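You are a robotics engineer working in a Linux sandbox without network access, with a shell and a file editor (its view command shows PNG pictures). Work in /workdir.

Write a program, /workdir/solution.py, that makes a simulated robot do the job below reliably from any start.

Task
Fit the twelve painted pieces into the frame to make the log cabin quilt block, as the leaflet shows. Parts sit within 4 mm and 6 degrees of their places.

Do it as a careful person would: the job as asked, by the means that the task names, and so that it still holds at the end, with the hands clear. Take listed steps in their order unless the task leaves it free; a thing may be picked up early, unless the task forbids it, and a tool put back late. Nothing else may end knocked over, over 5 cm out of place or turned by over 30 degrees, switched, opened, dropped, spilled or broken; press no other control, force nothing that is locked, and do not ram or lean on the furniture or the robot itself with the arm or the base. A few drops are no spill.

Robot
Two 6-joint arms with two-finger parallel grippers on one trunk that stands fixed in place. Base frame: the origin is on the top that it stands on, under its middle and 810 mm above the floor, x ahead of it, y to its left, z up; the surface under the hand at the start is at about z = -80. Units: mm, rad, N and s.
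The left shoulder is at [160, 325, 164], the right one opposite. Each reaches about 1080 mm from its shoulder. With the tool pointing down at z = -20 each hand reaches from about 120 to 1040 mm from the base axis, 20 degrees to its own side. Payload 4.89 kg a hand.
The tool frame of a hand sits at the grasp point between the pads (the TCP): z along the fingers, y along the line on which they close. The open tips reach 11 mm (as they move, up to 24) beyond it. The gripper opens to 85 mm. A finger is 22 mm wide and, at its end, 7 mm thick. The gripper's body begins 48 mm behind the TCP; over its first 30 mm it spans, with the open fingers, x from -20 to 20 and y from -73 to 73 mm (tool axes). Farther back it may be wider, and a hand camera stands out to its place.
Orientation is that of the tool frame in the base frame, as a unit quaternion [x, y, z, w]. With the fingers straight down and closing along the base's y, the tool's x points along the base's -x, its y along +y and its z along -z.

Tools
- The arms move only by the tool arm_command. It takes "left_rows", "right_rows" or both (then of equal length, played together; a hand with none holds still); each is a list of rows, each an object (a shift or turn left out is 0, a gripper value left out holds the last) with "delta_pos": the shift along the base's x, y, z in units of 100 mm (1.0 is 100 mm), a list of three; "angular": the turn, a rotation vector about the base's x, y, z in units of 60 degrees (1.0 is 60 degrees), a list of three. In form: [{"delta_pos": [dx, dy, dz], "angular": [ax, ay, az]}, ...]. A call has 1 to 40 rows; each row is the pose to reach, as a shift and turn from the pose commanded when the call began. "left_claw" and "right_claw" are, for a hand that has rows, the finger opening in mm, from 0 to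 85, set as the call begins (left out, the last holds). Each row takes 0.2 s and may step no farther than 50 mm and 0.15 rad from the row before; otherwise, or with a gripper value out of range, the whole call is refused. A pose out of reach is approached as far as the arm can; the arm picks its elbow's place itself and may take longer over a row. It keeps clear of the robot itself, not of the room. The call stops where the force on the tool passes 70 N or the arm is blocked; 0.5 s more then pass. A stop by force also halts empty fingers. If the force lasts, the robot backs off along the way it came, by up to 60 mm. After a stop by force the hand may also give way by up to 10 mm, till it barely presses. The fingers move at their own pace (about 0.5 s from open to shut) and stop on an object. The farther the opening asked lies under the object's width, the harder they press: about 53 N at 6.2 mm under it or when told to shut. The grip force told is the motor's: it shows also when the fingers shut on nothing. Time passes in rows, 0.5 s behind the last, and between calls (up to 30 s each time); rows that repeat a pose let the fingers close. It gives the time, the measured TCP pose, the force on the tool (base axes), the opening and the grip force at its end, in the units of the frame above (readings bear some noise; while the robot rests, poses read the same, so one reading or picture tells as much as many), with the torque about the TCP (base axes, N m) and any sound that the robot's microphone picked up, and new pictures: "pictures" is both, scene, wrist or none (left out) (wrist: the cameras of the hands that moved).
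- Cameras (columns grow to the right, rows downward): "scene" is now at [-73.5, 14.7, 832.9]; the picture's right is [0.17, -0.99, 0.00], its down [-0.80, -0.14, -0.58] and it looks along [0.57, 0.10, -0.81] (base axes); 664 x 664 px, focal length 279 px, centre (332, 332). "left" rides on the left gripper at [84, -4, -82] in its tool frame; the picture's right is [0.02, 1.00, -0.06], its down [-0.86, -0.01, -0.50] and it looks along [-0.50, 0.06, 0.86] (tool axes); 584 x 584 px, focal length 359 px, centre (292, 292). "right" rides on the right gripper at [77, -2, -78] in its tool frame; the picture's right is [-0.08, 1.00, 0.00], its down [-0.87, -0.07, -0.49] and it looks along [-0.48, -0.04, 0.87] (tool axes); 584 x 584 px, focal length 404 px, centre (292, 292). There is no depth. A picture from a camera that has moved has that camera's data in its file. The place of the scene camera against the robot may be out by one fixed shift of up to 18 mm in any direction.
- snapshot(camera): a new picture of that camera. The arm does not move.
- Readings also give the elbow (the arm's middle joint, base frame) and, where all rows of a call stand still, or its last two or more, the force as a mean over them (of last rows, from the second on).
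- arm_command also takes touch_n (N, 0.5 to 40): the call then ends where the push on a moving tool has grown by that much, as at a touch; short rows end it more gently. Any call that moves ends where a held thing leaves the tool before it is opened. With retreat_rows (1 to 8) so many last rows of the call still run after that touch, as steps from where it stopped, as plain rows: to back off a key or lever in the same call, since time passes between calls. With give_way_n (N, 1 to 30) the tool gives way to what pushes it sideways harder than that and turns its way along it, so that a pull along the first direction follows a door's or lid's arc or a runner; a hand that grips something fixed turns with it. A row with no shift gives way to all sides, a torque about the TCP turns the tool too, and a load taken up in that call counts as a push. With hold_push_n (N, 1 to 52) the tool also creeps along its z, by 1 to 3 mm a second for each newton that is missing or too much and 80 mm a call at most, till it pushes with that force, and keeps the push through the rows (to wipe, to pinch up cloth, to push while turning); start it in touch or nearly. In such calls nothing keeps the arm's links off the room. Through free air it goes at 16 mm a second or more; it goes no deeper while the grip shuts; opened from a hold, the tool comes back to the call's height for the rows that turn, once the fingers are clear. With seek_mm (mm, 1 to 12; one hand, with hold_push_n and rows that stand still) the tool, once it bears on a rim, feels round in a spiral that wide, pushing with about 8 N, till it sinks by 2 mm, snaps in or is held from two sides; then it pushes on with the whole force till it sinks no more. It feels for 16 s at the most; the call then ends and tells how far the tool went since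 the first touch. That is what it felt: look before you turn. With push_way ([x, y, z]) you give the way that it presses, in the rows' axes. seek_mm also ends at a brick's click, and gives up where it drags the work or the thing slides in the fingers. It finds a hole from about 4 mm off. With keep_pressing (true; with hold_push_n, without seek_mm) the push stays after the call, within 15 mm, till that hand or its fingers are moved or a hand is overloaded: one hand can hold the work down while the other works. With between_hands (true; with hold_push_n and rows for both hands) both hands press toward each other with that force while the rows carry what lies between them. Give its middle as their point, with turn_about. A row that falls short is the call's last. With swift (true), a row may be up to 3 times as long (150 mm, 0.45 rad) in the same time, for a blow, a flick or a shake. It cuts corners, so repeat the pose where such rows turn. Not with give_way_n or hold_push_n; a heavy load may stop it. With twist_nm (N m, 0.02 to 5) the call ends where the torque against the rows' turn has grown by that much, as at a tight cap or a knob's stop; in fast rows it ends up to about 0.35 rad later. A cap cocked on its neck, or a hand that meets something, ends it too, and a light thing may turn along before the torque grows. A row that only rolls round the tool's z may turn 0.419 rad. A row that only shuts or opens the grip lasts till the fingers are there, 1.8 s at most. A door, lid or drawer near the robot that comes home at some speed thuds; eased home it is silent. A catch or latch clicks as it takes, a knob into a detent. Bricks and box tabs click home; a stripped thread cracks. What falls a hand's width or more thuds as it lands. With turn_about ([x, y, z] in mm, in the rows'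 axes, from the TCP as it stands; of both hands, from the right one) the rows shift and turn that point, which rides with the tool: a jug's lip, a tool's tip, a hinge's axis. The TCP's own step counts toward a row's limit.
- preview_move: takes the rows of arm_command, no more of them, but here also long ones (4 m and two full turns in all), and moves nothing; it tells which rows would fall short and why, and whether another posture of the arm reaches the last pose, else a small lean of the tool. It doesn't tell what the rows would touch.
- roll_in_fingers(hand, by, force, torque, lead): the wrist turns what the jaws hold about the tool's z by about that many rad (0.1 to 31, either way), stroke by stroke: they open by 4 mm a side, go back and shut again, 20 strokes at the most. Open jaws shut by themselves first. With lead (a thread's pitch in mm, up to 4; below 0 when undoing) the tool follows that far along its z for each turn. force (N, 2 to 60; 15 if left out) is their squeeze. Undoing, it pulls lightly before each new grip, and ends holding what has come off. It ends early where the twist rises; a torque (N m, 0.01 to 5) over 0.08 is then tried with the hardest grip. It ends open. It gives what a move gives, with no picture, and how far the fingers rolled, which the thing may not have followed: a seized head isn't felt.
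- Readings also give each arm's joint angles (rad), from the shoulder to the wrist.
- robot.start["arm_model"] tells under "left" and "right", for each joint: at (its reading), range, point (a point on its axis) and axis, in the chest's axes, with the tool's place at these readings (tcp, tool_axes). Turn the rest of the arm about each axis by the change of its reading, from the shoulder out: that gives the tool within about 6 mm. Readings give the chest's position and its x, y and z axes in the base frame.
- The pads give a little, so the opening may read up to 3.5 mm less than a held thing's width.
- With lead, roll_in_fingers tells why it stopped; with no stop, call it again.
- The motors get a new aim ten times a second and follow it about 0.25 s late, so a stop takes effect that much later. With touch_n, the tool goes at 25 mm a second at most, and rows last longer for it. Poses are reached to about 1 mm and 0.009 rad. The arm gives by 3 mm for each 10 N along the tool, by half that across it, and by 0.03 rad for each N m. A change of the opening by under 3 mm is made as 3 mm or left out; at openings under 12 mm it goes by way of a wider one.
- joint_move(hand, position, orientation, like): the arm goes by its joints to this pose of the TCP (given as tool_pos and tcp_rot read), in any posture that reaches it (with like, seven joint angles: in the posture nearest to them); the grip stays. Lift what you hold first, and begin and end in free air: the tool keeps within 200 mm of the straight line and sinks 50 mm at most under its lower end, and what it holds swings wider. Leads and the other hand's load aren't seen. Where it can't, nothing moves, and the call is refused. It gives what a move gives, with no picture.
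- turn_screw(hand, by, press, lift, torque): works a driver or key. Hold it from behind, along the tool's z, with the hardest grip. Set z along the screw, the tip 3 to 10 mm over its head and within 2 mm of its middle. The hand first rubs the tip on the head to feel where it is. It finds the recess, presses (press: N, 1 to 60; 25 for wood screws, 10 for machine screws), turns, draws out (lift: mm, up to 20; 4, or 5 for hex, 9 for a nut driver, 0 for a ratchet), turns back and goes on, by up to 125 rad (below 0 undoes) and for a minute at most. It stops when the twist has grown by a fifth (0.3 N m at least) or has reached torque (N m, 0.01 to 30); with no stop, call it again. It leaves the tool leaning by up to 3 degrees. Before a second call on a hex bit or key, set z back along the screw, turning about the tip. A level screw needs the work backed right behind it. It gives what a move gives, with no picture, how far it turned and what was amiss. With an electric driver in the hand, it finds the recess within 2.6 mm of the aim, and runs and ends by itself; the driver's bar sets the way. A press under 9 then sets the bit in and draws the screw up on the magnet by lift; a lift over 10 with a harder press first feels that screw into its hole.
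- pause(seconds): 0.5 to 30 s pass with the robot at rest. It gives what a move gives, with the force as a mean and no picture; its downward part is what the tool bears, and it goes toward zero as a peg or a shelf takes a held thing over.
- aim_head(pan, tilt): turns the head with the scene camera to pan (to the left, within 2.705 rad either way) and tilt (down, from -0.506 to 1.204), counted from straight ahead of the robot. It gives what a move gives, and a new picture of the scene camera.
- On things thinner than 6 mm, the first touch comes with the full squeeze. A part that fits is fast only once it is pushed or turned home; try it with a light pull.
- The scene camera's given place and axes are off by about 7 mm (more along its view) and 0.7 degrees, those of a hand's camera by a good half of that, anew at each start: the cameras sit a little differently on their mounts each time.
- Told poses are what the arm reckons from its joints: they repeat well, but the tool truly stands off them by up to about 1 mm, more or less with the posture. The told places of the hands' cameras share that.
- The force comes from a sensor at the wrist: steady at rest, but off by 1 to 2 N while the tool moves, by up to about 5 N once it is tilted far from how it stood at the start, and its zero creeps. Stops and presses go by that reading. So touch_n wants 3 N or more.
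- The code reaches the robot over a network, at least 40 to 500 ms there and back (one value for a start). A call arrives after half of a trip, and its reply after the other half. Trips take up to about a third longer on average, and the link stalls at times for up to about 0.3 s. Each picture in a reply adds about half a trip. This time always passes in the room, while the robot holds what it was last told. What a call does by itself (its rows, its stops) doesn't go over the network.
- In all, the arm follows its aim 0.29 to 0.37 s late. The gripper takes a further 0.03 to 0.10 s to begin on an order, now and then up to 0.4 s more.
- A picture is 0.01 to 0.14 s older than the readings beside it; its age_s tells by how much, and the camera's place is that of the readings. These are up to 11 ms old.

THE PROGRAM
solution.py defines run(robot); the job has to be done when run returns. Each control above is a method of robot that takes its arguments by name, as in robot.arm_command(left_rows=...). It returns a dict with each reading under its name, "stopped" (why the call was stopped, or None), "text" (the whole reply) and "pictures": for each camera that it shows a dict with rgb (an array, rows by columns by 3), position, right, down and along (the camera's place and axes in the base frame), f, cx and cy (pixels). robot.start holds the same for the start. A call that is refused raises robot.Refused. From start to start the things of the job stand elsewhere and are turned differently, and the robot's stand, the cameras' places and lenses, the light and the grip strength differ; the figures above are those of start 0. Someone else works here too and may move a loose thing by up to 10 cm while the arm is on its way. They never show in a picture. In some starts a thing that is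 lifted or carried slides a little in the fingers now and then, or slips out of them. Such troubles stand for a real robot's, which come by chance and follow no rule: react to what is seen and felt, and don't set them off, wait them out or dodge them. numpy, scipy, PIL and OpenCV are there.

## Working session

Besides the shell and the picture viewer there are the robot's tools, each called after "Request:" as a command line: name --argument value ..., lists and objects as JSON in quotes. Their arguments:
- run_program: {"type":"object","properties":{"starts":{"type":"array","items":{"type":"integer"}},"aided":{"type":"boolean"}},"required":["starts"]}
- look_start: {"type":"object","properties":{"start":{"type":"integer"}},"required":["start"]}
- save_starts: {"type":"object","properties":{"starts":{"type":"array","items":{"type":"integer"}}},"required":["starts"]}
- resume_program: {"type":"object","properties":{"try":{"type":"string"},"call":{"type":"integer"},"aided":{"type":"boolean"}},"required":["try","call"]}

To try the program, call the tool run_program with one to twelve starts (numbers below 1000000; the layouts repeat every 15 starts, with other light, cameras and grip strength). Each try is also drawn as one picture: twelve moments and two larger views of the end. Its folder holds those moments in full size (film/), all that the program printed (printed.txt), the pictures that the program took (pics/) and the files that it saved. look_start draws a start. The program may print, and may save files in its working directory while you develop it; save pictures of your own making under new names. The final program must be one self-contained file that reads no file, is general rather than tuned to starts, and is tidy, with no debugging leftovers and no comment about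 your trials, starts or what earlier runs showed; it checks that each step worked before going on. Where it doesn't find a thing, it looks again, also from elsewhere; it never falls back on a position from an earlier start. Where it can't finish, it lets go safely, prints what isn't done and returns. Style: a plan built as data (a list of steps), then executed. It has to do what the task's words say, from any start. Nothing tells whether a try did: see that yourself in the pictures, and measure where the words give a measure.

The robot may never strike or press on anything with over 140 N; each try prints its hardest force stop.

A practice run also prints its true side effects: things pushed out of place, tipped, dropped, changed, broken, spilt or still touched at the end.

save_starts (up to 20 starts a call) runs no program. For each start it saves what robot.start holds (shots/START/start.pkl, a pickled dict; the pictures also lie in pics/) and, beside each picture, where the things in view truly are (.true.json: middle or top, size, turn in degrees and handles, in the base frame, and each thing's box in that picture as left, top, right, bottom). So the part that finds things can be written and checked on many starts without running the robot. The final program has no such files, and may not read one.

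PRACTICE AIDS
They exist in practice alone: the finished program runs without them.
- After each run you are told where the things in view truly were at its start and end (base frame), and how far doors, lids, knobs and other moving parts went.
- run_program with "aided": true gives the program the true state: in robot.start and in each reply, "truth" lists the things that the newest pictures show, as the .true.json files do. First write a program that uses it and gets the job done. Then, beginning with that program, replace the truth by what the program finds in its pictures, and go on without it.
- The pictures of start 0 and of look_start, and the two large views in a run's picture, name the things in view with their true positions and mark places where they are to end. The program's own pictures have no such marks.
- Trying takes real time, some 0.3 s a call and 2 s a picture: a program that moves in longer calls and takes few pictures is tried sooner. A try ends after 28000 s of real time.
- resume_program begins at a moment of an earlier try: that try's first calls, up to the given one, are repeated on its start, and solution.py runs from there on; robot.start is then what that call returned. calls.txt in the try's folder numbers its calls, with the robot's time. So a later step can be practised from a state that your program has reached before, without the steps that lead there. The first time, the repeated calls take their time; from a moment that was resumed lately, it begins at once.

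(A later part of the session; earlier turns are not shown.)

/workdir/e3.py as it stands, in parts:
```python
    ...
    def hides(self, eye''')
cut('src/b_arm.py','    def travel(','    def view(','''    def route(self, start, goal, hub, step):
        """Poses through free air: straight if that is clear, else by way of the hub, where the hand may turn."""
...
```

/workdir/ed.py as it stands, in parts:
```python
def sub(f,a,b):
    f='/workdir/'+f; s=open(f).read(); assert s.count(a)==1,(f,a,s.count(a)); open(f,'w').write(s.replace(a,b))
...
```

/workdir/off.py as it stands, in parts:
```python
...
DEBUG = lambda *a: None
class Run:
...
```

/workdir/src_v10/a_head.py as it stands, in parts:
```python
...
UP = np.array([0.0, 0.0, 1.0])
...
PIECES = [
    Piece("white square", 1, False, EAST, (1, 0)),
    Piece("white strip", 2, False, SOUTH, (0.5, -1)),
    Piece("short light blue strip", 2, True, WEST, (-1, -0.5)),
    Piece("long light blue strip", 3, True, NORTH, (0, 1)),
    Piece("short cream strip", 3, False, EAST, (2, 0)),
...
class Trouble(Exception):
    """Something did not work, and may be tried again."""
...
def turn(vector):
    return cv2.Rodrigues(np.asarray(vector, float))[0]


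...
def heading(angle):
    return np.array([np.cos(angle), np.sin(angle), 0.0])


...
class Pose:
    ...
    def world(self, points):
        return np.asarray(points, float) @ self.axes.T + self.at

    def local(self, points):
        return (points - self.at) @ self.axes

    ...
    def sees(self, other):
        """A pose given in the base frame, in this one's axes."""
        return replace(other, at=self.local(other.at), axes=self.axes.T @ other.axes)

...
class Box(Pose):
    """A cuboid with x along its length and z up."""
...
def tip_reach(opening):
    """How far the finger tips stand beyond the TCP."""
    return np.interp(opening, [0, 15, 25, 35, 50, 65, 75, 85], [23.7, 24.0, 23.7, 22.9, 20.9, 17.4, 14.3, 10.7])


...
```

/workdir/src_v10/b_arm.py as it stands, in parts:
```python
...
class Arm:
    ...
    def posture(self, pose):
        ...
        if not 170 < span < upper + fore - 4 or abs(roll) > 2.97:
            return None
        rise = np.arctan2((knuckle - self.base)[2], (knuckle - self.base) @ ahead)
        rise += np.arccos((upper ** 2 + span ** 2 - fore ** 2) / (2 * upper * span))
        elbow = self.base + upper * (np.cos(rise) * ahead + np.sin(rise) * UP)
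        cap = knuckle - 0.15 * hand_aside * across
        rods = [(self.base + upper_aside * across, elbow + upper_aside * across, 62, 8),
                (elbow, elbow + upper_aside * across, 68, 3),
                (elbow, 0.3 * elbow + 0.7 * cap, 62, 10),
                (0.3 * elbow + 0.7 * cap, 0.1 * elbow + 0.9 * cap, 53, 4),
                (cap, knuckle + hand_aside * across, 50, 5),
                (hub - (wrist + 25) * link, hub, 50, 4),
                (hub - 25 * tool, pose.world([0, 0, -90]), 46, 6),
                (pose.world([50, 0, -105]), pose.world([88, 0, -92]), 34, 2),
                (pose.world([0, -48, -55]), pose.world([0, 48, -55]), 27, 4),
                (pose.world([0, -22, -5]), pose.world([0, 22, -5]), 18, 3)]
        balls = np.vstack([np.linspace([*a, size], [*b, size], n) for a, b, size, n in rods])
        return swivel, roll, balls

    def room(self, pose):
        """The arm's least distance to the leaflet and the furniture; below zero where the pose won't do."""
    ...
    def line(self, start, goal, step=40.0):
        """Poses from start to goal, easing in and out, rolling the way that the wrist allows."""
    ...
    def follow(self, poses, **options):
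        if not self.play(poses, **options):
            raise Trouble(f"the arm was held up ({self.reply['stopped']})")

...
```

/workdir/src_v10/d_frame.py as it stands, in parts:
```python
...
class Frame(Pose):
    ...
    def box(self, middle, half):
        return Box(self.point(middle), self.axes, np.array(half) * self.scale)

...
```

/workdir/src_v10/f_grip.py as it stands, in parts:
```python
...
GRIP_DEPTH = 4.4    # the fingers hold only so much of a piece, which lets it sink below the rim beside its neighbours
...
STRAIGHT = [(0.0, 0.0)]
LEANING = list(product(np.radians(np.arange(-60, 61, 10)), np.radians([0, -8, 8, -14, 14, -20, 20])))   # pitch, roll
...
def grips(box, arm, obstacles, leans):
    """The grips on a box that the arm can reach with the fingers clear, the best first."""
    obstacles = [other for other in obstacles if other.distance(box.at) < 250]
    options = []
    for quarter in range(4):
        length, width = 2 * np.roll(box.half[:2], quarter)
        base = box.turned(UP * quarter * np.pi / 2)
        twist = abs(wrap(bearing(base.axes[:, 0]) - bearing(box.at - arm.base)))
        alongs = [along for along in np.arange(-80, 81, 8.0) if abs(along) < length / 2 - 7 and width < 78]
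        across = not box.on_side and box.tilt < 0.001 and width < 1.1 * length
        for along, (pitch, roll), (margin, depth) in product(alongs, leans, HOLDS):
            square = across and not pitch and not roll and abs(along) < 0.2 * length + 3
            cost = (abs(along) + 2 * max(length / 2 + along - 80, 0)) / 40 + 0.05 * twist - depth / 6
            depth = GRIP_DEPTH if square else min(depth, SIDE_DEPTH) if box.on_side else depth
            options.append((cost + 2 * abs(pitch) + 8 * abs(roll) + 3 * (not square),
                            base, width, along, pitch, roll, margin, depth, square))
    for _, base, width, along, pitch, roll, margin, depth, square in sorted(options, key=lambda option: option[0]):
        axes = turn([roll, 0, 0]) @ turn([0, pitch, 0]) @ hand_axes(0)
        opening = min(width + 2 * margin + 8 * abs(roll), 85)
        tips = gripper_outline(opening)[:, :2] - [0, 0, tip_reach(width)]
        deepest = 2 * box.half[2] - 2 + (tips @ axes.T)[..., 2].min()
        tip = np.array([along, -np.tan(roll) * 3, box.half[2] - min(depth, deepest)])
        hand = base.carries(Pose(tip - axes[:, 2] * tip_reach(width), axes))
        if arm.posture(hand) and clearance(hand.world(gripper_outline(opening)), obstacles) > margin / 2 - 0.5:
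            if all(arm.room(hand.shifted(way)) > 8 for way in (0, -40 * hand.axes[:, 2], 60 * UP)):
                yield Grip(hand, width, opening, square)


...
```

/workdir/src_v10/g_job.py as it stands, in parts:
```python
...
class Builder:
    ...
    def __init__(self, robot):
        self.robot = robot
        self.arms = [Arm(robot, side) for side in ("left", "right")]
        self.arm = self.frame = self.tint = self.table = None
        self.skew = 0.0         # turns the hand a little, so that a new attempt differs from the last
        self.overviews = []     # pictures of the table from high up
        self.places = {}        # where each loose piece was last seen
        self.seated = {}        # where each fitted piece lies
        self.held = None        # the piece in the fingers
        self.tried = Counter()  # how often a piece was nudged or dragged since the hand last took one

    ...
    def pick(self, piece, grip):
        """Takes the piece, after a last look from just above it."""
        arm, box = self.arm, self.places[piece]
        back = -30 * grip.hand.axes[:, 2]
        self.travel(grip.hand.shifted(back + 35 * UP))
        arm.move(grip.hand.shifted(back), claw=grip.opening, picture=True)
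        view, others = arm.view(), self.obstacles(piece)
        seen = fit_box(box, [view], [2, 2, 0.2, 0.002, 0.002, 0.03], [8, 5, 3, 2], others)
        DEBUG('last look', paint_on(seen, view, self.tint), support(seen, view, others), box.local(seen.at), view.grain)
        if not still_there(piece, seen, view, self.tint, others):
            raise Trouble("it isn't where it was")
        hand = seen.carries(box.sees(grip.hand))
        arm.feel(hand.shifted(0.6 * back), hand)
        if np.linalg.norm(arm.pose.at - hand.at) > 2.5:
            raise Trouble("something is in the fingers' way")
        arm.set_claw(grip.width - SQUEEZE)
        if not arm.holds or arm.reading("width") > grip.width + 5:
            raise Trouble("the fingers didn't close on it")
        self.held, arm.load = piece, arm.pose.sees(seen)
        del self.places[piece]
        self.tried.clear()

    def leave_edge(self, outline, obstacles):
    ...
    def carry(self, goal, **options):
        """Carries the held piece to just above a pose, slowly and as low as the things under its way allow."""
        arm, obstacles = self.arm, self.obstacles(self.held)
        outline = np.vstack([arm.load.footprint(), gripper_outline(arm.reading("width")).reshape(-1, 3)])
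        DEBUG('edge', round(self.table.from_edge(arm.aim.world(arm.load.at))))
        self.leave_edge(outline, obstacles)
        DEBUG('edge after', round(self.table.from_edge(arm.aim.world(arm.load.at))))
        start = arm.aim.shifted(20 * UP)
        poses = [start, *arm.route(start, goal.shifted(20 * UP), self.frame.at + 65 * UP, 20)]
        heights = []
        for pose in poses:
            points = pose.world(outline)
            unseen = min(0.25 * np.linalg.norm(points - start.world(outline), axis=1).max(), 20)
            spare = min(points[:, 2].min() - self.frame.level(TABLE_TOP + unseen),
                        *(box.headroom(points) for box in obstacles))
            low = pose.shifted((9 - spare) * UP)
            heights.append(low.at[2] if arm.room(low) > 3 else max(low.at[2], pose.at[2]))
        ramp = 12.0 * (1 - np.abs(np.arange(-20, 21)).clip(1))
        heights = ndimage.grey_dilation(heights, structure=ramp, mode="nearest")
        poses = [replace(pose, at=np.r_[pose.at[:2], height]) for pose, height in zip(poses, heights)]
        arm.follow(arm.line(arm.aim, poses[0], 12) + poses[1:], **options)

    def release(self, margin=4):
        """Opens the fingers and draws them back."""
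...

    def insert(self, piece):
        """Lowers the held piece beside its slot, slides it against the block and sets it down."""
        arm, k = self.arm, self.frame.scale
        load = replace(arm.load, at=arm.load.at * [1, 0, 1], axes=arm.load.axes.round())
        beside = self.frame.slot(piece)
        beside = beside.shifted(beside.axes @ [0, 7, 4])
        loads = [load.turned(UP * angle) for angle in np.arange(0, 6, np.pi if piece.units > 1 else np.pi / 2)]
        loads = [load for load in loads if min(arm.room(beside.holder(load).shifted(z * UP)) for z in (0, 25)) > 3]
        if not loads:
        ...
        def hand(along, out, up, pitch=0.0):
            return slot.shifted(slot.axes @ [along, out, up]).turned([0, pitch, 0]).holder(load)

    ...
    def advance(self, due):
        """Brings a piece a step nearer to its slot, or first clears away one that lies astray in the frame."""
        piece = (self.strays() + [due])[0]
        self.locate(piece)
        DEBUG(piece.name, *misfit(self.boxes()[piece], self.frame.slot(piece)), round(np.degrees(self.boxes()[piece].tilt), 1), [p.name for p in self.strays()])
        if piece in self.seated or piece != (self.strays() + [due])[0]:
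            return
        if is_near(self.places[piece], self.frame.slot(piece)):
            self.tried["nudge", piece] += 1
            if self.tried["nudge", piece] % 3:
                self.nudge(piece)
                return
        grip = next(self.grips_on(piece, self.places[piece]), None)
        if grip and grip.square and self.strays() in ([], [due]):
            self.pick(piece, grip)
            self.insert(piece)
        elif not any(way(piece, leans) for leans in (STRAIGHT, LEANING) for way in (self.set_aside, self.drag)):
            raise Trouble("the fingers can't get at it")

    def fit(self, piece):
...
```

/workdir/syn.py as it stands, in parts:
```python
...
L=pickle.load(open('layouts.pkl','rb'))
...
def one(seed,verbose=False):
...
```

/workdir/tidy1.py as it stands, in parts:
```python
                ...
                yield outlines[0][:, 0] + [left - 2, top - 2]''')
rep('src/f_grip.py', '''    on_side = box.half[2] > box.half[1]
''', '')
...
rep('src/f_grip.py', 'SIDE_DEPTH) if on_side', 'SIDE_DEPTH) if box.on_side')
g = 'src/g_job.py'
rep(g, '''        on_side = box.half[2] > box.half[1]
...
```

View /workdir/v/a.png

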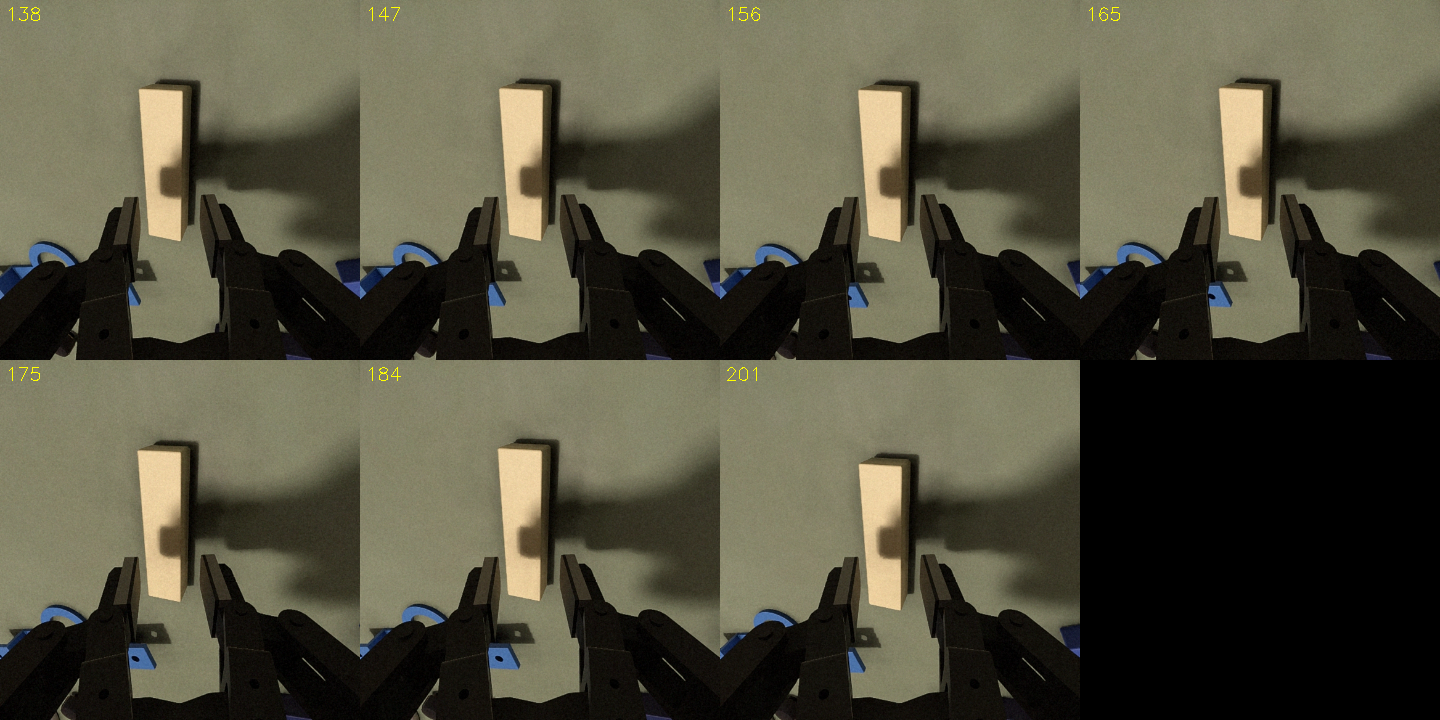

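```bash
cd /workdir && python3 - <<'E'
from ed import *
sub('src/b_arm.py','''                (elbow, 0.3 * elbow + 0.7 * cap, 62, 10),
                (0.3 * elbow + 0.7 * cap, 0.1 * elbow + 0.9 * cap, 53, 4),
''','''                (elbow, (elbow + cap) / 2, 60, 7),
                ((elbow + cap) / 2, 0.07 * elbow + 0.93 * cap, 51, 9),
''')
sub('src/f_grip.py','''        tip = np.array([along, -np.tan(roll) * 3, box.half[2] - min(depth, deepest)])
''','''        least = GRIP_DEPTH + abs(roll) * (width / 2 + 3)        # so that the higher finger gets a hold, too
        tip = np.array([along, -np.tan(roll) * 3, box.half[2] - min(max(depth, least), deepest)])
''')
sub('src/g_job.py','''# how often a piece was nudged or dragged since the hand last took one''','''# how often each way of moving a piece was tried since the hand last carried one''')
sub('src/g_job.py','''        del self.places[piece]
        self.tried.clear()
''','''        del self.places[piece]
''')
sub('src/g_job.py','''        arm.follow(arm.line(arm.aim, poses[0], 12) + poses[1:], **options)
''','''        arm.follow(arm.line(arm.aim, poses[0], 12) + poses[1:], **options)
        self.tried.clear()
''')
sub('src/g_job.py','''        elif not any(way(piece, leans) for leans in (STRAIGHT, LEANING) for way in (self.set_aside, self.drag)):
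            raise Trouble("the fingers can't get at it")
''','''        else:
            self.bring_out(piece)
''')
sub('src/g_job.py','''    def insert(self, piece):''','''    def bring_out(self, piece):
        """Gets a piece that lies awkwardly into the open: by carrying it, or by dragging it where that fails."""
        self.tried["bring out", piece] += 1
        ways = (self.set_aside, self.drag) if self.tried["bring out", piece] % 3 else (self.drag, self.set_aside)
        if not any(way(piece, leans) for leans in (STRAIGHT, LEANING) for way in ways):
            raise Trouble("the fingers can't get at it")

    def insert(self, piece):''')
sub('src/g_job.py','''        back = -30 * grip.hand.axes[:, 2]
''','''        back = -30 * grip.hand.axes[:, 2]
        DEBUG('grip', PIECES.index(piece), bool(grip.square), (box.local(grip.hand.world([0, 0, tip_reach(grip.width)])) - box.half * UP).round(1), np.degrees(np.arcsin(box.sees(grip.hand).axes[:2, 2])).round(), round(grip.width), round(arm.room(grip.hand)))
''')
E
cat > t81.py <<'E'
import syn2, off
from syn2 import *
for s in range(15):
    E=[]; off.DEBUG=lambda *a: E.append(' '.join(map(str,a[1:]))) if a[0]=='grip' and not a[2] else None
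    r=one(s); print(r[1:3],r[4:],E)
E
python3 t81.py; python3 - <<'E'
from off import *
for d in sorted(glob.glob('runs/03[124]*')):
    R=Run(d[5:]); t=[t for n,k,r in R.log for t in r.get('truth') or [] if t['name']=='block leaflet'][0]; L=R.leaflet
    north=heading(np.radians(t['yaw'])+np.pi/2); north*=np.sign(north@L.axes[:,1]); x=np.cross(north,UP)
    axes=np.c_[x,north,UP]@turn([np.pi/3,0,0]); foot=np.array(t['centre'])-north*t['size'][1]/2; foot[2]=t['foot_top_z'][0]+4
    h=(t['foot_top_z'][1]-foot[2])/np.sin(np.pi/3)/2
    TL=Box(foot+axes@[0,h,-110],axes,np.array([t['size'][0]/2,h,110]))
    print(d[5:],*[(np.abs(TL.local(L.world(L.half*[s,1,1])))-TL.half).round() for s in (-1,1)])
E
```

```text
031_start102 [ 1.  6. -1.] [4. 3. 5.]
031_start103 [2. 4. 1.] [2. 3. 2.]
031_start104 [2. 1. 4.] [1. 2. 1.]
031_start109 [3. 3. 1.] [2. 3. 2.]
031_start114 [5. 5. 3.] [1. 6. 0.]
031_start115 [ 2.  6. -3.] [4. 3. 4.]
031_start116 [3. 4. 5.] [3. 5. 3.]
031_start9008 [2. 6. 0.] [ 4.  6. -0.]
032_start103 [2. 4. 0.] [2. 3. 2.]
032_start62 [ 4. 10. -1.] [4. 8. 3.]
032_start67 [3. 6. 2.] [ 3.  7. -0.]
034_start20007 [ 1.  7. -0.] [6. 4. 5.]
034_start20011 [ 4. 10. -2.] [6. 7. 4.]Traceback (most recent call last):
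  File "/workdir/t81.py", line 5, in <module>
    r=one(s); print(r[1:3],r[4:],E)
  File "/workdir/syn.py", line 56, in one
    elif p not in b.seated: b.advance(p)
                            ~~~~~~~~~^^^
  File "/workdir/src/g_job.py", line 455, in advance
    self.pick(piece, grip)
    ~~~~~~~~~^^^^^^^^^^^^^
  File "/workdir/src/g_job.py", line 207, in pick
    DEBUG('last look', paint_on(seen, view, self.tint), support(seen, view, others), box.local(seen.at), view.grain)
                                                                                                         ^^^^^^^^^^
AttributeError: 'NoneType' object has no attribute 'grain'
```

```bash
cd /workdir && ls && cat mk.sh && wc -l src/*.py && grep -n "view.grain" src/*.py
```

```text
chk.py
collect.py
dbg.sh
dev_tail.py
e1.py
e2.py
e3.py
ed.py
endpics.py
ends.txt
ends_035.txt
final_1.py
final_2.py
final_3.py
fits.pkl
layouts.pkl
lib0.py
mk.sh
mont.py
off.py
pics
plotl.py
pv.py
reg.py
reg2.py
runs
shots
solution.py
src
src_v1
src_v10
src_v2
src_v3
src_v4
src_v5
src_v6
src_v7
src_v8
src_v9
start0
stops.py
summ.py
syn.py
syn2.py
t1.py
t10.py
t11.py
t12.py
t13.py
t14.py
t15.py
t16.py
t17.py
t18.py
t19.py
t2.py
t20.py
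t21.py
t22.py
t23.py
t3.py
t30.py
t31.py
t32.py
t33.py
t34.py
t35.py
t36.py
t37.py
t38.py
t39.py
t4.py
t40.py
t41.py
t5.py
t50.py
t51.py
t52.py
t53.py
t6.py
t60.py
t61.py
t62.py
t63.py
t64.py
t65.py
t66.py
t67.py
t68.py
t69.py
t7.py
t70.py
t71.py
t72.py
t73.py
t74.py
t75.py
t76.py
t77.py
t78.py
t79.py
t8.py
t80.py
t81.py
t82.py
t83.py
t9.py
tidy1.py
truth.py
upics.py
v
#!/bin/bash
cd /workdir; for f in src/*.py; do cat $f; echo; echo; done | head -n -2 > solution.py
if [ "$1" = final ]; then sed -i '/^ *DEBUG(/d' solution.py; else cat dev_tail.py >> solution.py; fi
python3 -c "import solution" && wc -l solution.py
  202 src/a_head.py
  165 src/b_arm.py
  161 src/c_view.py
  177 src/d_frame.py
  367 src/e_things.py
   63 src/f_grip.py
  526 src/g_job.py
 1661 total
src/g_job.py:207:        DEBUG('last look', paint_on(seen, view, self.tint), support(seen, view, others), box.local(seen.at), view.grain)
```

```bash
cd /workdir && cat src/g_job.py
```

```text
# ---------------------------------------------------------------- the job

SURVEY = [(260, -90), (260, 140), (-270, 150), (-270, -90)]       # places to look at, around the frame
SEARCH = SURVEY + [(0, -110), (0, 120), (400, 0), (-400, 0), (380, 260), (-370, 270)]
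ANGLES = [(360, 0.0), (240, 1.2), (240, -1.2), (300, 0.6)]        # distances and turns of the hand to search with
BRINK = 70.0        # a piece that is dropped this near the table's edge may roll off


class Builder:
    """What is known of the table, and the steps of the job."""

    def __init__(self, robot):
        self.robot = robot
        self.arms = [Arm(robot, side) for side in ("left", "right")]
        self.arm = self.frame = self.tint = self.table = None
        self.skew = 0.0         # turns the hand a little, so that a new attempt differs from the last
        self.overviews = []     # pictures of the table from high up
        self.places = {}        # where each loose piece was last seen
        self.seated = {}        # where each fitted piece lies
        self.held = None        # the piece in the fingers
        self.tried = Counter()  # how often each way of moving a piece was tried since the hand last carried one

    # ---- looking

    def travel(self, goal, **options):
        self.arm.follow(self.arm.route(self.arm.aim, goal, self.frame.at + 120 * UP, 40), **options)

    def look(self, target, distance, yaw=None, aside=(0, 0), claw=85):
        """Takes a picture of a point. aside: where the camera stands instead, along the tool's x and y."""
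        arm = self.arm
        outward = heading(bearing(target - arm.base))
        yaw = yaw_and_lean(arm.aim.axes)[0] if yaw is None else yaw
        sight = np.array([82 - aside[0], -aside[1], -80]) + distance * np.array([-np.sin(0.35), 0, np.cos(0.35)])
        ways = product((0, 0.6, -0.6, 1.2, -1.2, 2, -2, np.pi), np.arange(0, 0.9, 0.17), (0, 0.2, 0.4))
        for twist, out, north in sorted(ways, key=lambda way: abs(way[0]) + 2 * way[1] + 2 * way[2]):
            axes = hand_axes(yaw + twist, np.cross(out * outward + north * self.frame.axes[:, 1], UP))
            pose = Pose(target - axes @ sight, axes)
            if arm.room(pose) > 20 and not (arm.leaflet and arm.leaflet.hides(pose.world([82, 0, -80]), target)):
                self.travel(pose, claw=claw, picture=True)
                return arm.view()
        raise Trouble("the camera can't get there")

    def vary(self):
        self.skew = wrap(self.skew + 0.45, 1.2)

    def note_frame(self, views, *held):
        """Follows the frame, which has some play in its jig."""
        frame = follow_frame(self.frame, views, [*held, *self.boxes().values(), self.frame.centre_square])
        self.seated = {piece: frame.carries(self.frame.sees(box)) for piece, box in self.seated.items()}
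        DEBUG('  frame moved', self.frame.local(frame.at), round(1e3 * bearing(self.frame.sees(frame).axes[:, 0]), 1))
        self.frame = frame

    def note_block(self, views):
        """Checks the fitted pieces. One that has left its slot counts as loose again."""
        self.note_frame(views)
        for piece, box in list(self.seated.items()):
            others = [other for other in self.seated.values() if other is not box] + self.frame.solids()[:5]
            seen = follow_piece(piece, box, views, self.tint, others)
            if seen and is_seated(seen, self.frame.slot(piece)):
                self.seated[piece] = at_rest(seen, self.frame)
            else:
                DEBUG('  unseated', piece.name, seen and misfit(seen, self.frame.slot(piece)))
                self.places[piece] = seen or box
                del self.seated[piece]

    def inspect(self, piece, target, distance, yaw):
        """Updates all that a pair of pictures shows. Returns how many of the two show this piece."""
        views = [self.look(target, distance, yaw, side * distance * np.array([0.07, 0.25]), 0) for side in (1, -1)]
        if self.frame.spans(target):
            self.note_block(views)
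        wanted = None if piece in self.seated else piece
        found = find_pieces(views, self.frame, self.tint, self.arm.leaflet, self.places, self.seated, wanted)
        for seen, (box, agreeing) in found.items():
            if agreeing > 1 or seen == piece or seen not in self.places:
                self.places[seen] = box
            if agreeing > 1 and is_seated(box, self.frame.slot(seen)):
                self.seated[seen] = self.places.pop(seen)
        return found[piece][1] if piece in found else 0

    def look_closely(self, piece):
        """Tells whether two close pictures show the piece, about where it was last seen."""
        for twist in (0.0, 0.0, 0.9, -0.9) if piece in self.places else ():
            box, yaw = self.places[piece], yaw_and_lean(self.arm.aim.axes)[0]
            yaw += self.skew + twist + wrap(bearing(box.axes[:, 0]) - yaw, np.pi if piece.units > 1 else np.pi / 2)
            agreeing = self.inspect(piece, box.top, 200 + 11 * piece.units, yaw)
            if agreeing > 1:
                return True
            if not agreeing:
                break
        self.places.pop(piece, None)
        self.vary()
        return False

    def locate(self, piece):
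        """Finds a piece: where it was last seen, or else wherever it is now."""
        last = self.places[piece].at if piece in self.places else self.arm.aim.at
        if self.look_closely(piece):
            return
        targets = [np.r_[last[:2], self.frame.at[2]]] + [self.frame.world([x, y, 0]) for x, y in SEARCH]
        looks = [(np.linalg.norm(target - last) + 170 * rank, target, *angle)
                 for target in targets for rank, angle in enumerate(ANGLES)]
        for _, target, distance, twist in sorted(looks, key=lambda look: look[0]):
            with suppress(Trouble):
                self.inspect(piece, target, distance, bearing(target - self.arm.base) + twist)
                if piece in self.seated or self.look_closely(piece):
                    return
        raise Impossible(f"the {piece.name} is nowhere to be seen")

    def boxes(self):
        return {**self.places, **self.seated}

    def obstacles(self, piece):
        return [self.table.stand, *self.frame.solids(), *(box for other, box in self.boxes().items() if other != piece)]

    def strays(self):
        """The loose pieces that lie astray in the frame, the topmost first."""
        astray = [piece for piece, box in self.places.items()
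                  if self.frame.spans(box.footprint()) and not is_near(box, self.frame.slot(piece))]
        return sorted(astray, key=lambda piece: -self.places[piece].at[2])

    # ---- getting ready

    def raise_hands(self):
        for arm in self.arms:
            arm.move(arm.aim.shifted(UP * max(HIGH - arm.aim.at[2], 0)))

    def scene_pictures(self):
        yield self.robot.start["pictures"]["scene"]
        for pan in (0.0, 0.6, -0.6):
            yield self.robot.aim_head(pan=pan, tilt=0.85)["pictures"]["scene"]

    def find_frame(self):
        """Spots the frame from the head, brings the nearer hand over it and draws the other one back."""
        for near in (near for shot in self.scene_pictures() for near in likely_frames(View(shot))):
            self.arm, idle = sorted(self.arms, key=lambda arm: np.linalg.norm(arm.base - near))
            rest = idle.base + 360 * heading(bearing(idle.aim.at - idle.base))
            idle.move(Pose(np.r_[rest[:2], HIGH], idle.aim.axes))
            near[2] = ROUGH_TOP
            self.frame = Frame(near, np.eye(3), 1.0)
            frame = find_frame(self.look(near, 420, bearing(near - self.arm.base) + self.skew), near)
            if frame:
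                self.frame = frame
                return
        raise Trouble("the frame is nowhere to be seen")

    def refit_frame(self, views, top=None):
        self.frame, share = fit_frame(self.frame, views, self.arm.mount, top)
        if share < 0.6:
            raise Trouble("the pictures of the frame don't agree")

    def survey(self):
        """Finds the hanger and the leaflet in pictures from high up."""
        arm, top = self.arm, self.frame.centre_square.top
        outward = bearing(top - arm.base) + self.skew
        views = self.overviews = [self.look(top, 370 - 30 * twist, outward + twist) for twist in (0, -1.5, 1.5)]
        tops = [find_centre_square(view, top, 60) for view in views]
        if not all(tops):
            raise Trouble("the centre square doesn't show")
        self.frame = calibrate(self.frame, views, [found[0] for found in tops], arm.mount)
        self.refit_frame(views)
        self.frame = face_hanger(self.frame, views)
        for x, y in SURVEY:
            views.append(self.look(self.frame.world([x, y, 0]), 410, outward))
        self.refit_frame(views)
        self.tint = table_tint(self.frame, views)
        arm.leaflet = find_leaflet(self.frame, views)

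    def measure(self):
        """Measures the frame from close by and by touch, and with that the places of the pieces."""
        arm, top = self.arm, self.frame.centre_square.top
        outward = bearing(top - arm.base) + self.skew
        views = self.overviews + [self.look(top, 170, outward + twist) for twist in (-1.5, 1.5)]
        self.refit_frame(views)
        above = Pose(self.frame.centre_square.top + (tip_reach(0) + 20) * UP, arm.aim.axes)
        arm.move(above, claw=0)
        touched = arm.feel(above.shifted(-35 * UP))
        height = arm.pose.at[2] - tip_reach(0)
        arm.move(above.shifted(30 * UP))
        if not touched:
            raise Trouble("the fingers missed the centre square")
        self.refit_frame(views, height)
        arm.leaflet = find_leaflet(self.frame, views)
        found = find_pieces(self.overviews, self.frame, self.tint, arm.leaflet, {}, {})
        self.places = {piece: box for piece, (box, _) in found.items()}
        self.note_table(Table(self.frame, self.overviews, self.tint, list(self.places.values())))

    def note_table(self, table):
        """Tells the arm what to keep clear of, leaving room for a piece on the table or on the block."""
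        self.table = table
        block = self.frame.box([0, 0, 0], [JIG_OUT, JIG_OUT, 2 * THICK])
        self.arm.furniture = [table.slab.shifted(20 * UP), block, table.stand.shifted(10 * UP), table.wall]

    # ---- handling a piece

    def grips_on(self, piece, box, leans=STRAIGHT):
        return grips(box, self.arm, [self.table.slab, *self.obstacles(piece)], leans)

    def pick(self, piece, grip):
        """Takes the piece, after a last look from just above it."""
        arm, box = self.arm, self.places[piece]
        back = -30 * grip.hand.axes[:, 2]
        DEBUG('grip', PIECES.index(piece), bool(grip.square), (box.local(grip.hand.world([0, 0, tip_reach(grip.width)])) - box.half * UP).round(1), np.degrees(np.arcsin(box.sees(grip.hand).axes[:2, 2])).round(), round(grip.width), round(arm.room(grip.hand)))
        self.travel(grip.hand.shifted(back + 35 * UP))
        arm.move(grip.hand.shifted(back), claw=grip.opening, picture=True)
        view, others = arm.view(), self.obstacles(piece)
        seen = fit_box(box, [view], [2, 2, 0.2, 0.002, 0.002, 0.03], [8, 5, 3, 2], others)
        DEBUG('last look', paint_on(seen, view, self.tint), support(seen, view, others), box.local(seen.at), view.grain)
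        if not still_there(piece, seen, view, self.tint, others):
            raise Trouble("it isn't where it was")
        hand = seen.carries(box.sees(grip.hand))
        arm.feel(hand.shifted(0.6 * back), hand)
        if np.linalg.norm(arm.pose.at - hand.at) > 2.5:
            raise Trouble("something is in the fingers' way")
        arm.set_claw(grip.width - SQUEEZE)
        if not arm.holds or arm.reading("width") > grip.width + 5:
            raise Trouble("the fingers didn't close on it")
        self.held, arm.load = piece, arm.pose.sees(seen)
        del self.places[piece]

    def leave_edge(self, outline, obstacles):
        """Draws a piece that was taken near the table's edge inward, as far as there is room, before it is lifted."""
        arm = self.arm
        middle, skimming = arm.aim.world(arm.load.at), arm.aim.shifted(2 * UP)
        hands = [skimming.shifted(by * self.table.inward(middle))
                 for by in np.arange(6, BRINK - self.table.from_edge(middle), 3)]
        hands = list(takewhile(lambda hand: min(clearance(hand.world(outline), obstacles), arm.room(hand)) > 5, hands))
        if hands:
            arm.move(skimming, hands[-1], step=10)

    def carry(self, goal, **options):
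        """Carries the held piece to just above a pose, slowly and as low as the things under its way allow."""
        arm, obstacles = self.arm, self.obstacles(self.held)
        outline = np.vstack([arm.load.footprint(), gripper_outline(arm.reading("width")).reshape(-1, 3)])
        DEBUG('edge', round(self.table.from_edge(arm.aim.world(arm.load.at))))
        self.leave_edge(outline, obstacles)
        DEBUG('edge after', round(self.table.from_edge(arm.aim.world(arm.load.at))))
        start = arm.aim.shifted(20 * UP)
        poses = [start, *arm.route(start, goal.shifted(20 * UP), self.frame.at + 65 * UP, 20)]
        heights = []
        for pose in poses:
            points = pose.world(outline)
            unseen = min(0.25 * np.linalg.norm(points - start.world(outline), axis=1).max(), 20)
            spare = min(points[:, 2].min() - self.frame.level(TABLE_TOP + unseen),
                        *(box.headroom(points) for box in obstacles))
            low = pose.shifted((9 - spare) * UP)
            heights.append(low.at[2] if arm.room(low) > 3 else max(low.at[2], pose.at[2]))
        ramp = 12.0 * (1 - np.abs(np.arange(-20, 21)).clip(1))
        heights = ndimage.grey_dilation(heights, structure=ramp, mode="nearest")
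        poses = [replace(pose, at=np.r_[pose.at[:2], height]) for pose, height in zip(poses, heights)]
        arm.follow(arm.line(arm.aim, poses[0], 12) + poses[1:], **options)
        self.tried.clear()

    def release(self, margin=4):
        """Opens the fingers and draws them back."""
        arm = self.arm
        if self.held:
            self.places[self.held] = upright(arm.pose.carries(arm.load))
        self.held = arm.load = None
        arm.set_claw(min(arm.reading("width") + 2 * margin, 85))
        back = arm.aim.shifted(-25 * arm.aim.axes[:, 2])
        arm.move(back, back.shifted(35 * UP), step=15)

    def spots(self, piece, box, hand):
        """Poses in which the hand sets a piece down on bare table for a square grip, the nearest first."""
        arm, frame = self.arm, self.frame
        load, obstacles = hand.sees(box), [*self.obstacles(piece), arm.leaflet]
        outline = gripper_outline(np.ptp(load.corners()[:, 1]) + 10)
        grid = level_grid(frame.at, 400, 20, frame.level(TABLE_TOP) + box.half[2]).reshape(-1, 3)
        grid = grid[np.abs(np.linalg.norm((grid - arm.base)[:, :2], axis=1) - 630) < 240]
        for other in obstacles:
            grid = grid[other.distance(grid) > 32]
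        costs = np.linalg.norm(grid - box.at, axis=1) + 6 * np.maximum(120 - self.table.from_edge(grid), 0)
        options = product(zip(costs, grid), np.radians(np.arange(-90, 91, 15)), (-0.85, 0.85) if box.on_side else (0,))
        for (_, at), twist, roll in sorted(options, key=lambda option: option[0][0] + 150 * abs(option[1] - self.skew)):
            spot = Box(at, turn(UP * (bearing(box.axes[:, 0]) + twist)), box.half)
            around = spot.footprint(25 if box.on_side else 10)
            if clearance(around + 2 * UP, obstacles) < 10:
                continue
            held = spot.turned([roll, 0, 0])
            hand = held.shifted(UP * (around[0, 2] - held.corners()[:, 2].min())).holder(load)
            fingers = hand.world(outline)
            if (min(arm.room(hand), arm.room(hand.shifted(60 * UP))) > 8 and clearance(fingers, obstacles) > 5
                    and fingers[..., 2].min() > around[0, 2] and self.table.is_free(around)):
                lying = replace(spot, half=piece_half(piece.units, frame.scale))
                if any(grip.square for grip in islice(self.grips_on(piece, lying), 1)):
                    yield hand

    def set_down(self, hand):
        self.carry(hand)
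        self.arm.feel(hand.shifted(-4 * UP))
        self.release(5)
        self.vary()

    def set_aside(self, piece, leans):
        """Tries to move a piece to where the hand can take it squarely. One on its side is tipped over there."""
        for grip in islice(self.grips_on(piece, self.places[piece], leans), 12):
            for hand in self.spots(piece, self.places[piece], grip.hand):
                self.pick(piece, grip)
                self.set_down(hand)
                return True
        return False

    def put_back(self):
        """Lays the held piece on the table, to take it afresh."""
        hand = next(self.spots(self.held, self.arm.aim.carries(self.arm.load), self.arm.aim), None)
        if hand:
            self.set_down(hand)
        else:
            self.let_go()

    def let_go(self):
        """Lowers what the hand holds onto whatever is under it, and gets the fingers clear."""
        arm = self.arm
        if self.held and arm.holds:
            height = arm.aim.world(arm.load.at)[2] - self.frame.level(TABLE_TOP + THICK / 2)
            with suppress(Trouble):
                arm.feel(arm.aim.shifted(-height * UP))
        if self.held or arm.aim.at[2] < self.frame.at[2] + 90:
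            self.release()

    def drags(self, piece, leans):
        """Ways to draw a piece to where it can be gripped, as (hand, shift). One that leans rides up on its prop."""
        arm, box = self.arm, self.places[piece]
        hand = finger_tips_on(box, arm, self.obstacles(piece), leans)
        ways = [heading(bearing(box.axes[:, 0]) + angle) for angle in np.arange(8) * np.pi / 4]
        ways.sort(key=lambda way: way @ (box.axes[:, 2] + 0.01 * unit(box.at - self.frame.at)))
        distances = (14, 20, 30, 45) if leans == STRAIGHT else (20, 45, 75, 110)
        for distance, way in product(distances, ways if hand else ()):
            drawn = box.flat_on(box.footprint()[:, 2].max()) if way @ box.axes[:, 2] < -0.2 else box
            shift = distance * way
            swept = drawn.footprint(-2.5) + 3 * UP + np.linspace(0, shift, 6)[:, None]
            if (min(arm.room(hand.shifted(shift)), clearance(swept, self.obstacles(piece))) > 0
                    and self.table.from_edge(box.at + shift) > min(self.table.from_edge(box.at) - 3, 50)
                    and any(self.grips_on(piece, drawn.shifted(0.8 * shift), leans))):
                yield hand, shift

    def drag(self, piece, leans):
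        """Tries to draw a piece that is hemmed in into the open, with the finger tips pressed on its top."""
        arm = self.arm
        drags = list(islice(self.drags(piece, leans), 1 + self.tried["drag", piece]))
        if not drags:
            return False
        hand, shift = drags[self.tried["drag", piece] % len(drags)]
        self.tried["drag", piece] += 1
        self.travel(hand.shifted(50 * UP), claw=0)
        if not arm.feel(hand.shifted(-9 * UP)):
            raise Trouble("the fingers missed it")
        arm.move(arm.aim, arm.aim.shifted(shift), step=3, hold_push_n=5, push_way=[0, 0, -1])
        arm.move(arm.pose.shifted(50 * UP), step=15)
        DEBUG('dragged', shift @ self.frame.slot(piece).axes)
        self.places[piece] = self.places[piece].shifted(shift)
        return True

    def bring_out(self, piece):
        """Gets a piece that lies awkwardly into the open: by carrying it, or by dragging it where that fails."""
        self.tried["bring out", piece] += 1
        ways = (self.set_aside, self.drag) if self.tried["bring out", piece] % 3 else (self.drag, self.set_aside)
        if not any(way(piece, leans) for leans in (STRAIGHT, LEANING) for way in ways):
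            raise Trouble("the fingers can't get at it")

    def insert(self, piece):
        """Lowers the held piece beside its slot, slides it against the block and sets it down."""
        arm, k = self.arm, self.frame.scale
        load = replace(arm.load, at=arm.load.at * [1, 0, 1], axes=arm.load.axes.round())
        beside = self.frame.slot(piece)
        beside = beside.shifted(beside.axes @ [0, 7, 4])
        loads = [load.turned(UP * angle) for angle in np.arange(0, 6, np.pi if piece.units > 1 else np.pi / 2)]
        loads = [load for load in loads if min(arm.room(beside.holder(load).shifted(z * UP)) for z in (0, 25)) > 3]
        if not loads:
            raise Trouble("the arm can't reach the slot with this grip")
        load = min(loads, key=lambda load: abs(arm.posture(beside.holder(load))[1] - arm.posture(arm.aim)[1]))
        self.carry(beside.holder(load), picture=True)
        view = arm.view()
        held = held_piece(arm.pose.carries(load), view)
        arm.load = load = arm.pose.sees(held)
        self.note_frame([view], held)
        frame, slot = self.frame, self.frame.slot(piece)
        DEBUG('load', load.at, turn_vector(load.axes @ load.axes.round().T) * 1e3)

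        def hand(along, out, up, pitch=0.0):
            return slot.shifted(slot.axes @ [along, out, up]).turned([0, pitch, 0]).holder(load)

        ends = [end for end in (-1, 1) if np.abs(frame.local(slot.world([end * slot.half[0], 0, 0]))).max() > 80 * k]
        along, over_rim = -1.0 * sum(ends), RIM_TOP * k + 3
        if arm.feel(hand(along, 7, THICK * k + 4), hand(along, 7, over_rim)):
            raise Trouble("something lies beside its slot")
        outermost = max(np.abs(piece.slot)) > 2.5
        arm.feel(hand(along, -4 if outermost else -0.5, over_rim), step=1.5)
        out = slot.local(arm.aim.world(load.at))[1]
        DEBUG('in', slot.local(arm.pose.world(load.at)), arm.reading('contact_force'))
        if len(ends) == 2:
            arm.move(hand(-3, out, over_rim), hand(-3, out, RIM_TOP * k + 0.7, 0.045), step=2)
            arm.feel(hand(3, out, RIM_TOP * k + 0.7, 0.045), step=0.7)
            DEBUG('end', slot.local(arm.pose.world(load.at)), arm.reading('contact_force'))
            along = slot.local(arm.pose.world(load.at))[0] - 0.3
            arm.move(hand(along, out, RIM_TOP * k - 0.7, 0.025))
            arm.feel(hand(along, out, RIM_TOP * k - 2.8), hand(along, out, 0), step=0.7)
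        else:
            arm.feel(hand(along, out, 0), step=1.5)
        DEBUG('down', slot.local(arm.pose.world(load.at)), arm.reading('contact_force'), 'tip', round(arm.pose.at[2] - 23.7 - frame.level(THICK), 1))
        self.release()
        self.places[piece] = slot

    def push(self, piece, line, back, extra=0.0):
        """Pushes a piece home with the shut fingers, from behind all the pieces that lie in line with it.

        line: a point on the line of the push. back: the side that the fingers come from. Both in its slot's axes.
        """
        arm, slot = self.arm, self.frame.slot(piece)
        yaw = yaw_and_lean(arm.aim.axes)[0]
        yaws = yaw + wrap(bearing(slot.axes[:, 0]) - yaw, np.pi) + np.array([0, np.pi])
        at, back = slot.world([*line, slot.half[2] - 6 + tip_reach(0)]), slot.axes @ [*back, 0]
        hands = [Pose(at, hand_axes(yaw)) for yaw in yaws]
        hand = max(hands, key=lambda hand: min(arm.room(hand.shifted(40 * back)), 5))
        tips, boxes, in_line = hand.world(gripper_outline(0)[:, :2]), self.boxes(), {piece}
        for start in np.arange(5.0, 200):
            touched = {other for other, box in boxes.items() if box.distance(tips + start * back).min() < 3}
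            in_line |= {other for other in touched if boxes[other].hides(at - 21 * UP, at - 21 * UP + 200 * back)}
            if not touched & in_line:
                break
        end = max(((self.frame.slot(other).corners() - at) @ back).max() for other in in_line)
        end += abs(back @ hand.axes) @ [FINGER / 2, 3, 0] - extra
        self.travel(hand.shifted(start * back + 35 * UP), claw=0)
        if arm.feel(hand.shifted(start * back)):
            raise Trouble("there is no room for the fingers")
        arm.feel(hand.shifted(min(end, start) * back), step=1.5)
        DEBUG('pushed', slot.local(arm.pose.at), start, round(end, 1), len(in_line))
        away = arm.aim.shifted(3 * back)
        arm.move(away, away.shifted(40 * UP), step=10)

    def nudge(self, piece):
        """Pushes a piece that lies close to its slot home: lengthwise if need be, then against the block."""
        slot = self.frame.slot(piece)
        box = slot.sees(self.places[piece])
        raised = box.axes[2, 0] * box.axes[0, 0] * box.half[0]
        if abs(box.at[0]) > 1.5 or abs(raised) > 1.5:
            self.push(piece, (0, box.at[1]), (np.sign(raised if abs(raised) > 1.5 else box.at[0]), 0), abs(raised) / 2)
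        self.push(piece, (slot.local(self.frame.at)[0] / 2, 0), (0, 1))
        self.places[piece] = slot

    def advance(self, due):
        """Brings a piece a step nearer to its slot, or first clears away one that lies astray in the frame."""
        piece = (self.strays() + [due])[0]
        self.locate(piece)
        DEBUG(piece.name, *misfit(self.boxes()[piece], self.frame.slot(piece)), round(np.degrees(self.boxes()[piece].tilt), 1), [p.name for p in self.strays()])
        if piece in self.seated or piece != (self.strays() + [due])[0]:
            return
        if is_near(self.places[piece], self.frame.slot(piece)):
            self.tried["nudge", piece] += 1
            if self.tried["nudge", piece] % 3:
                self.nudge(piece)
                return
        grip = next(self.grips_on(piece, self.places[piece]), None)
        if grip and grip.square and self.strays() in ([], [due]):
            self.pick(piece, grip)
            self.insert(piece)
        else:
            self.bring_out(piece)

    def fit(self, piece):
        """Works until pictures show this piece and all that come before it in their slots."""
        for _ in range(30):
            missing = [due for due in PIECES[:PIECES.index(piece) + 1] if due not in self.seated]
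            if not missing:
                return
            try:
                if self.held:
                    self.put_back()
                    self.look_over_block()
                else:
                    self.advance(missing[0])
            except Trouble as trouble:
                print(f"Fitting the {missing[0].name}: {trouble}.")
                self.vary()
                if not (self.held and self.arm.holds):
                    self.let_go()
        raise Impossible(f"the {missing[0].name} won't go into its slot")

    def look_over_block(self):
        top = self.frame.centre_square.top
        self.inspect(None, top, 290, bearing(top - self.arm.base) + self.skew)

    def check_block(self):
        self.look_over_block()
        self.fit(PIECES[-1])

    def withdraw(self):
        """Lets go of whatever the hand holds, and parks it high over the frame."""
        if self.arm:
            self.let_go()
            outward = bearing(self.frame.at - self.arm.base)
            self.travel(Pose(np.r_[self.frame.at[:2], HIGH], hand_axes(outward)), claw=85)


PLAN = [
    ("raise the hands", Builder.raise_hands),
    ("find the frame", Builder.find_frame),
    ("survey the table", Builder.survey),
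    ("measure the frame", Builder.measure),
    *((f"fit the {piece.name}", Builder.fit, piece) for piece in PIECES),
    ("check the whole block", Builder.check_block),
    ("take the hand away", Builder.withdraw),
]


def do_step(builder, name, action, *arguments):
    for _ in range(3):
        try:
            return action(builder, *arguments)
        except (Trouble, builder.robot.Refused) as trouble:
            print(f"Trying to {name}: {trouble}.")
            builder.vary()
    raise Impossible(f"three attempts to {name} failed")


def run(robot):
    builder = Builder(robot)
    for number, step in enumerate(PLAN):
        try:
            do_step(builder, *step)
        except Impossible as reason:
            with suppress(Trouble, robot.Refused):
                builder.withdraw()
            print(f"Stopped: {reason}. Not done: {', '.join(name for name, *_ in PLAN[number:])}.")
            return
    print("The block is complete.")
```

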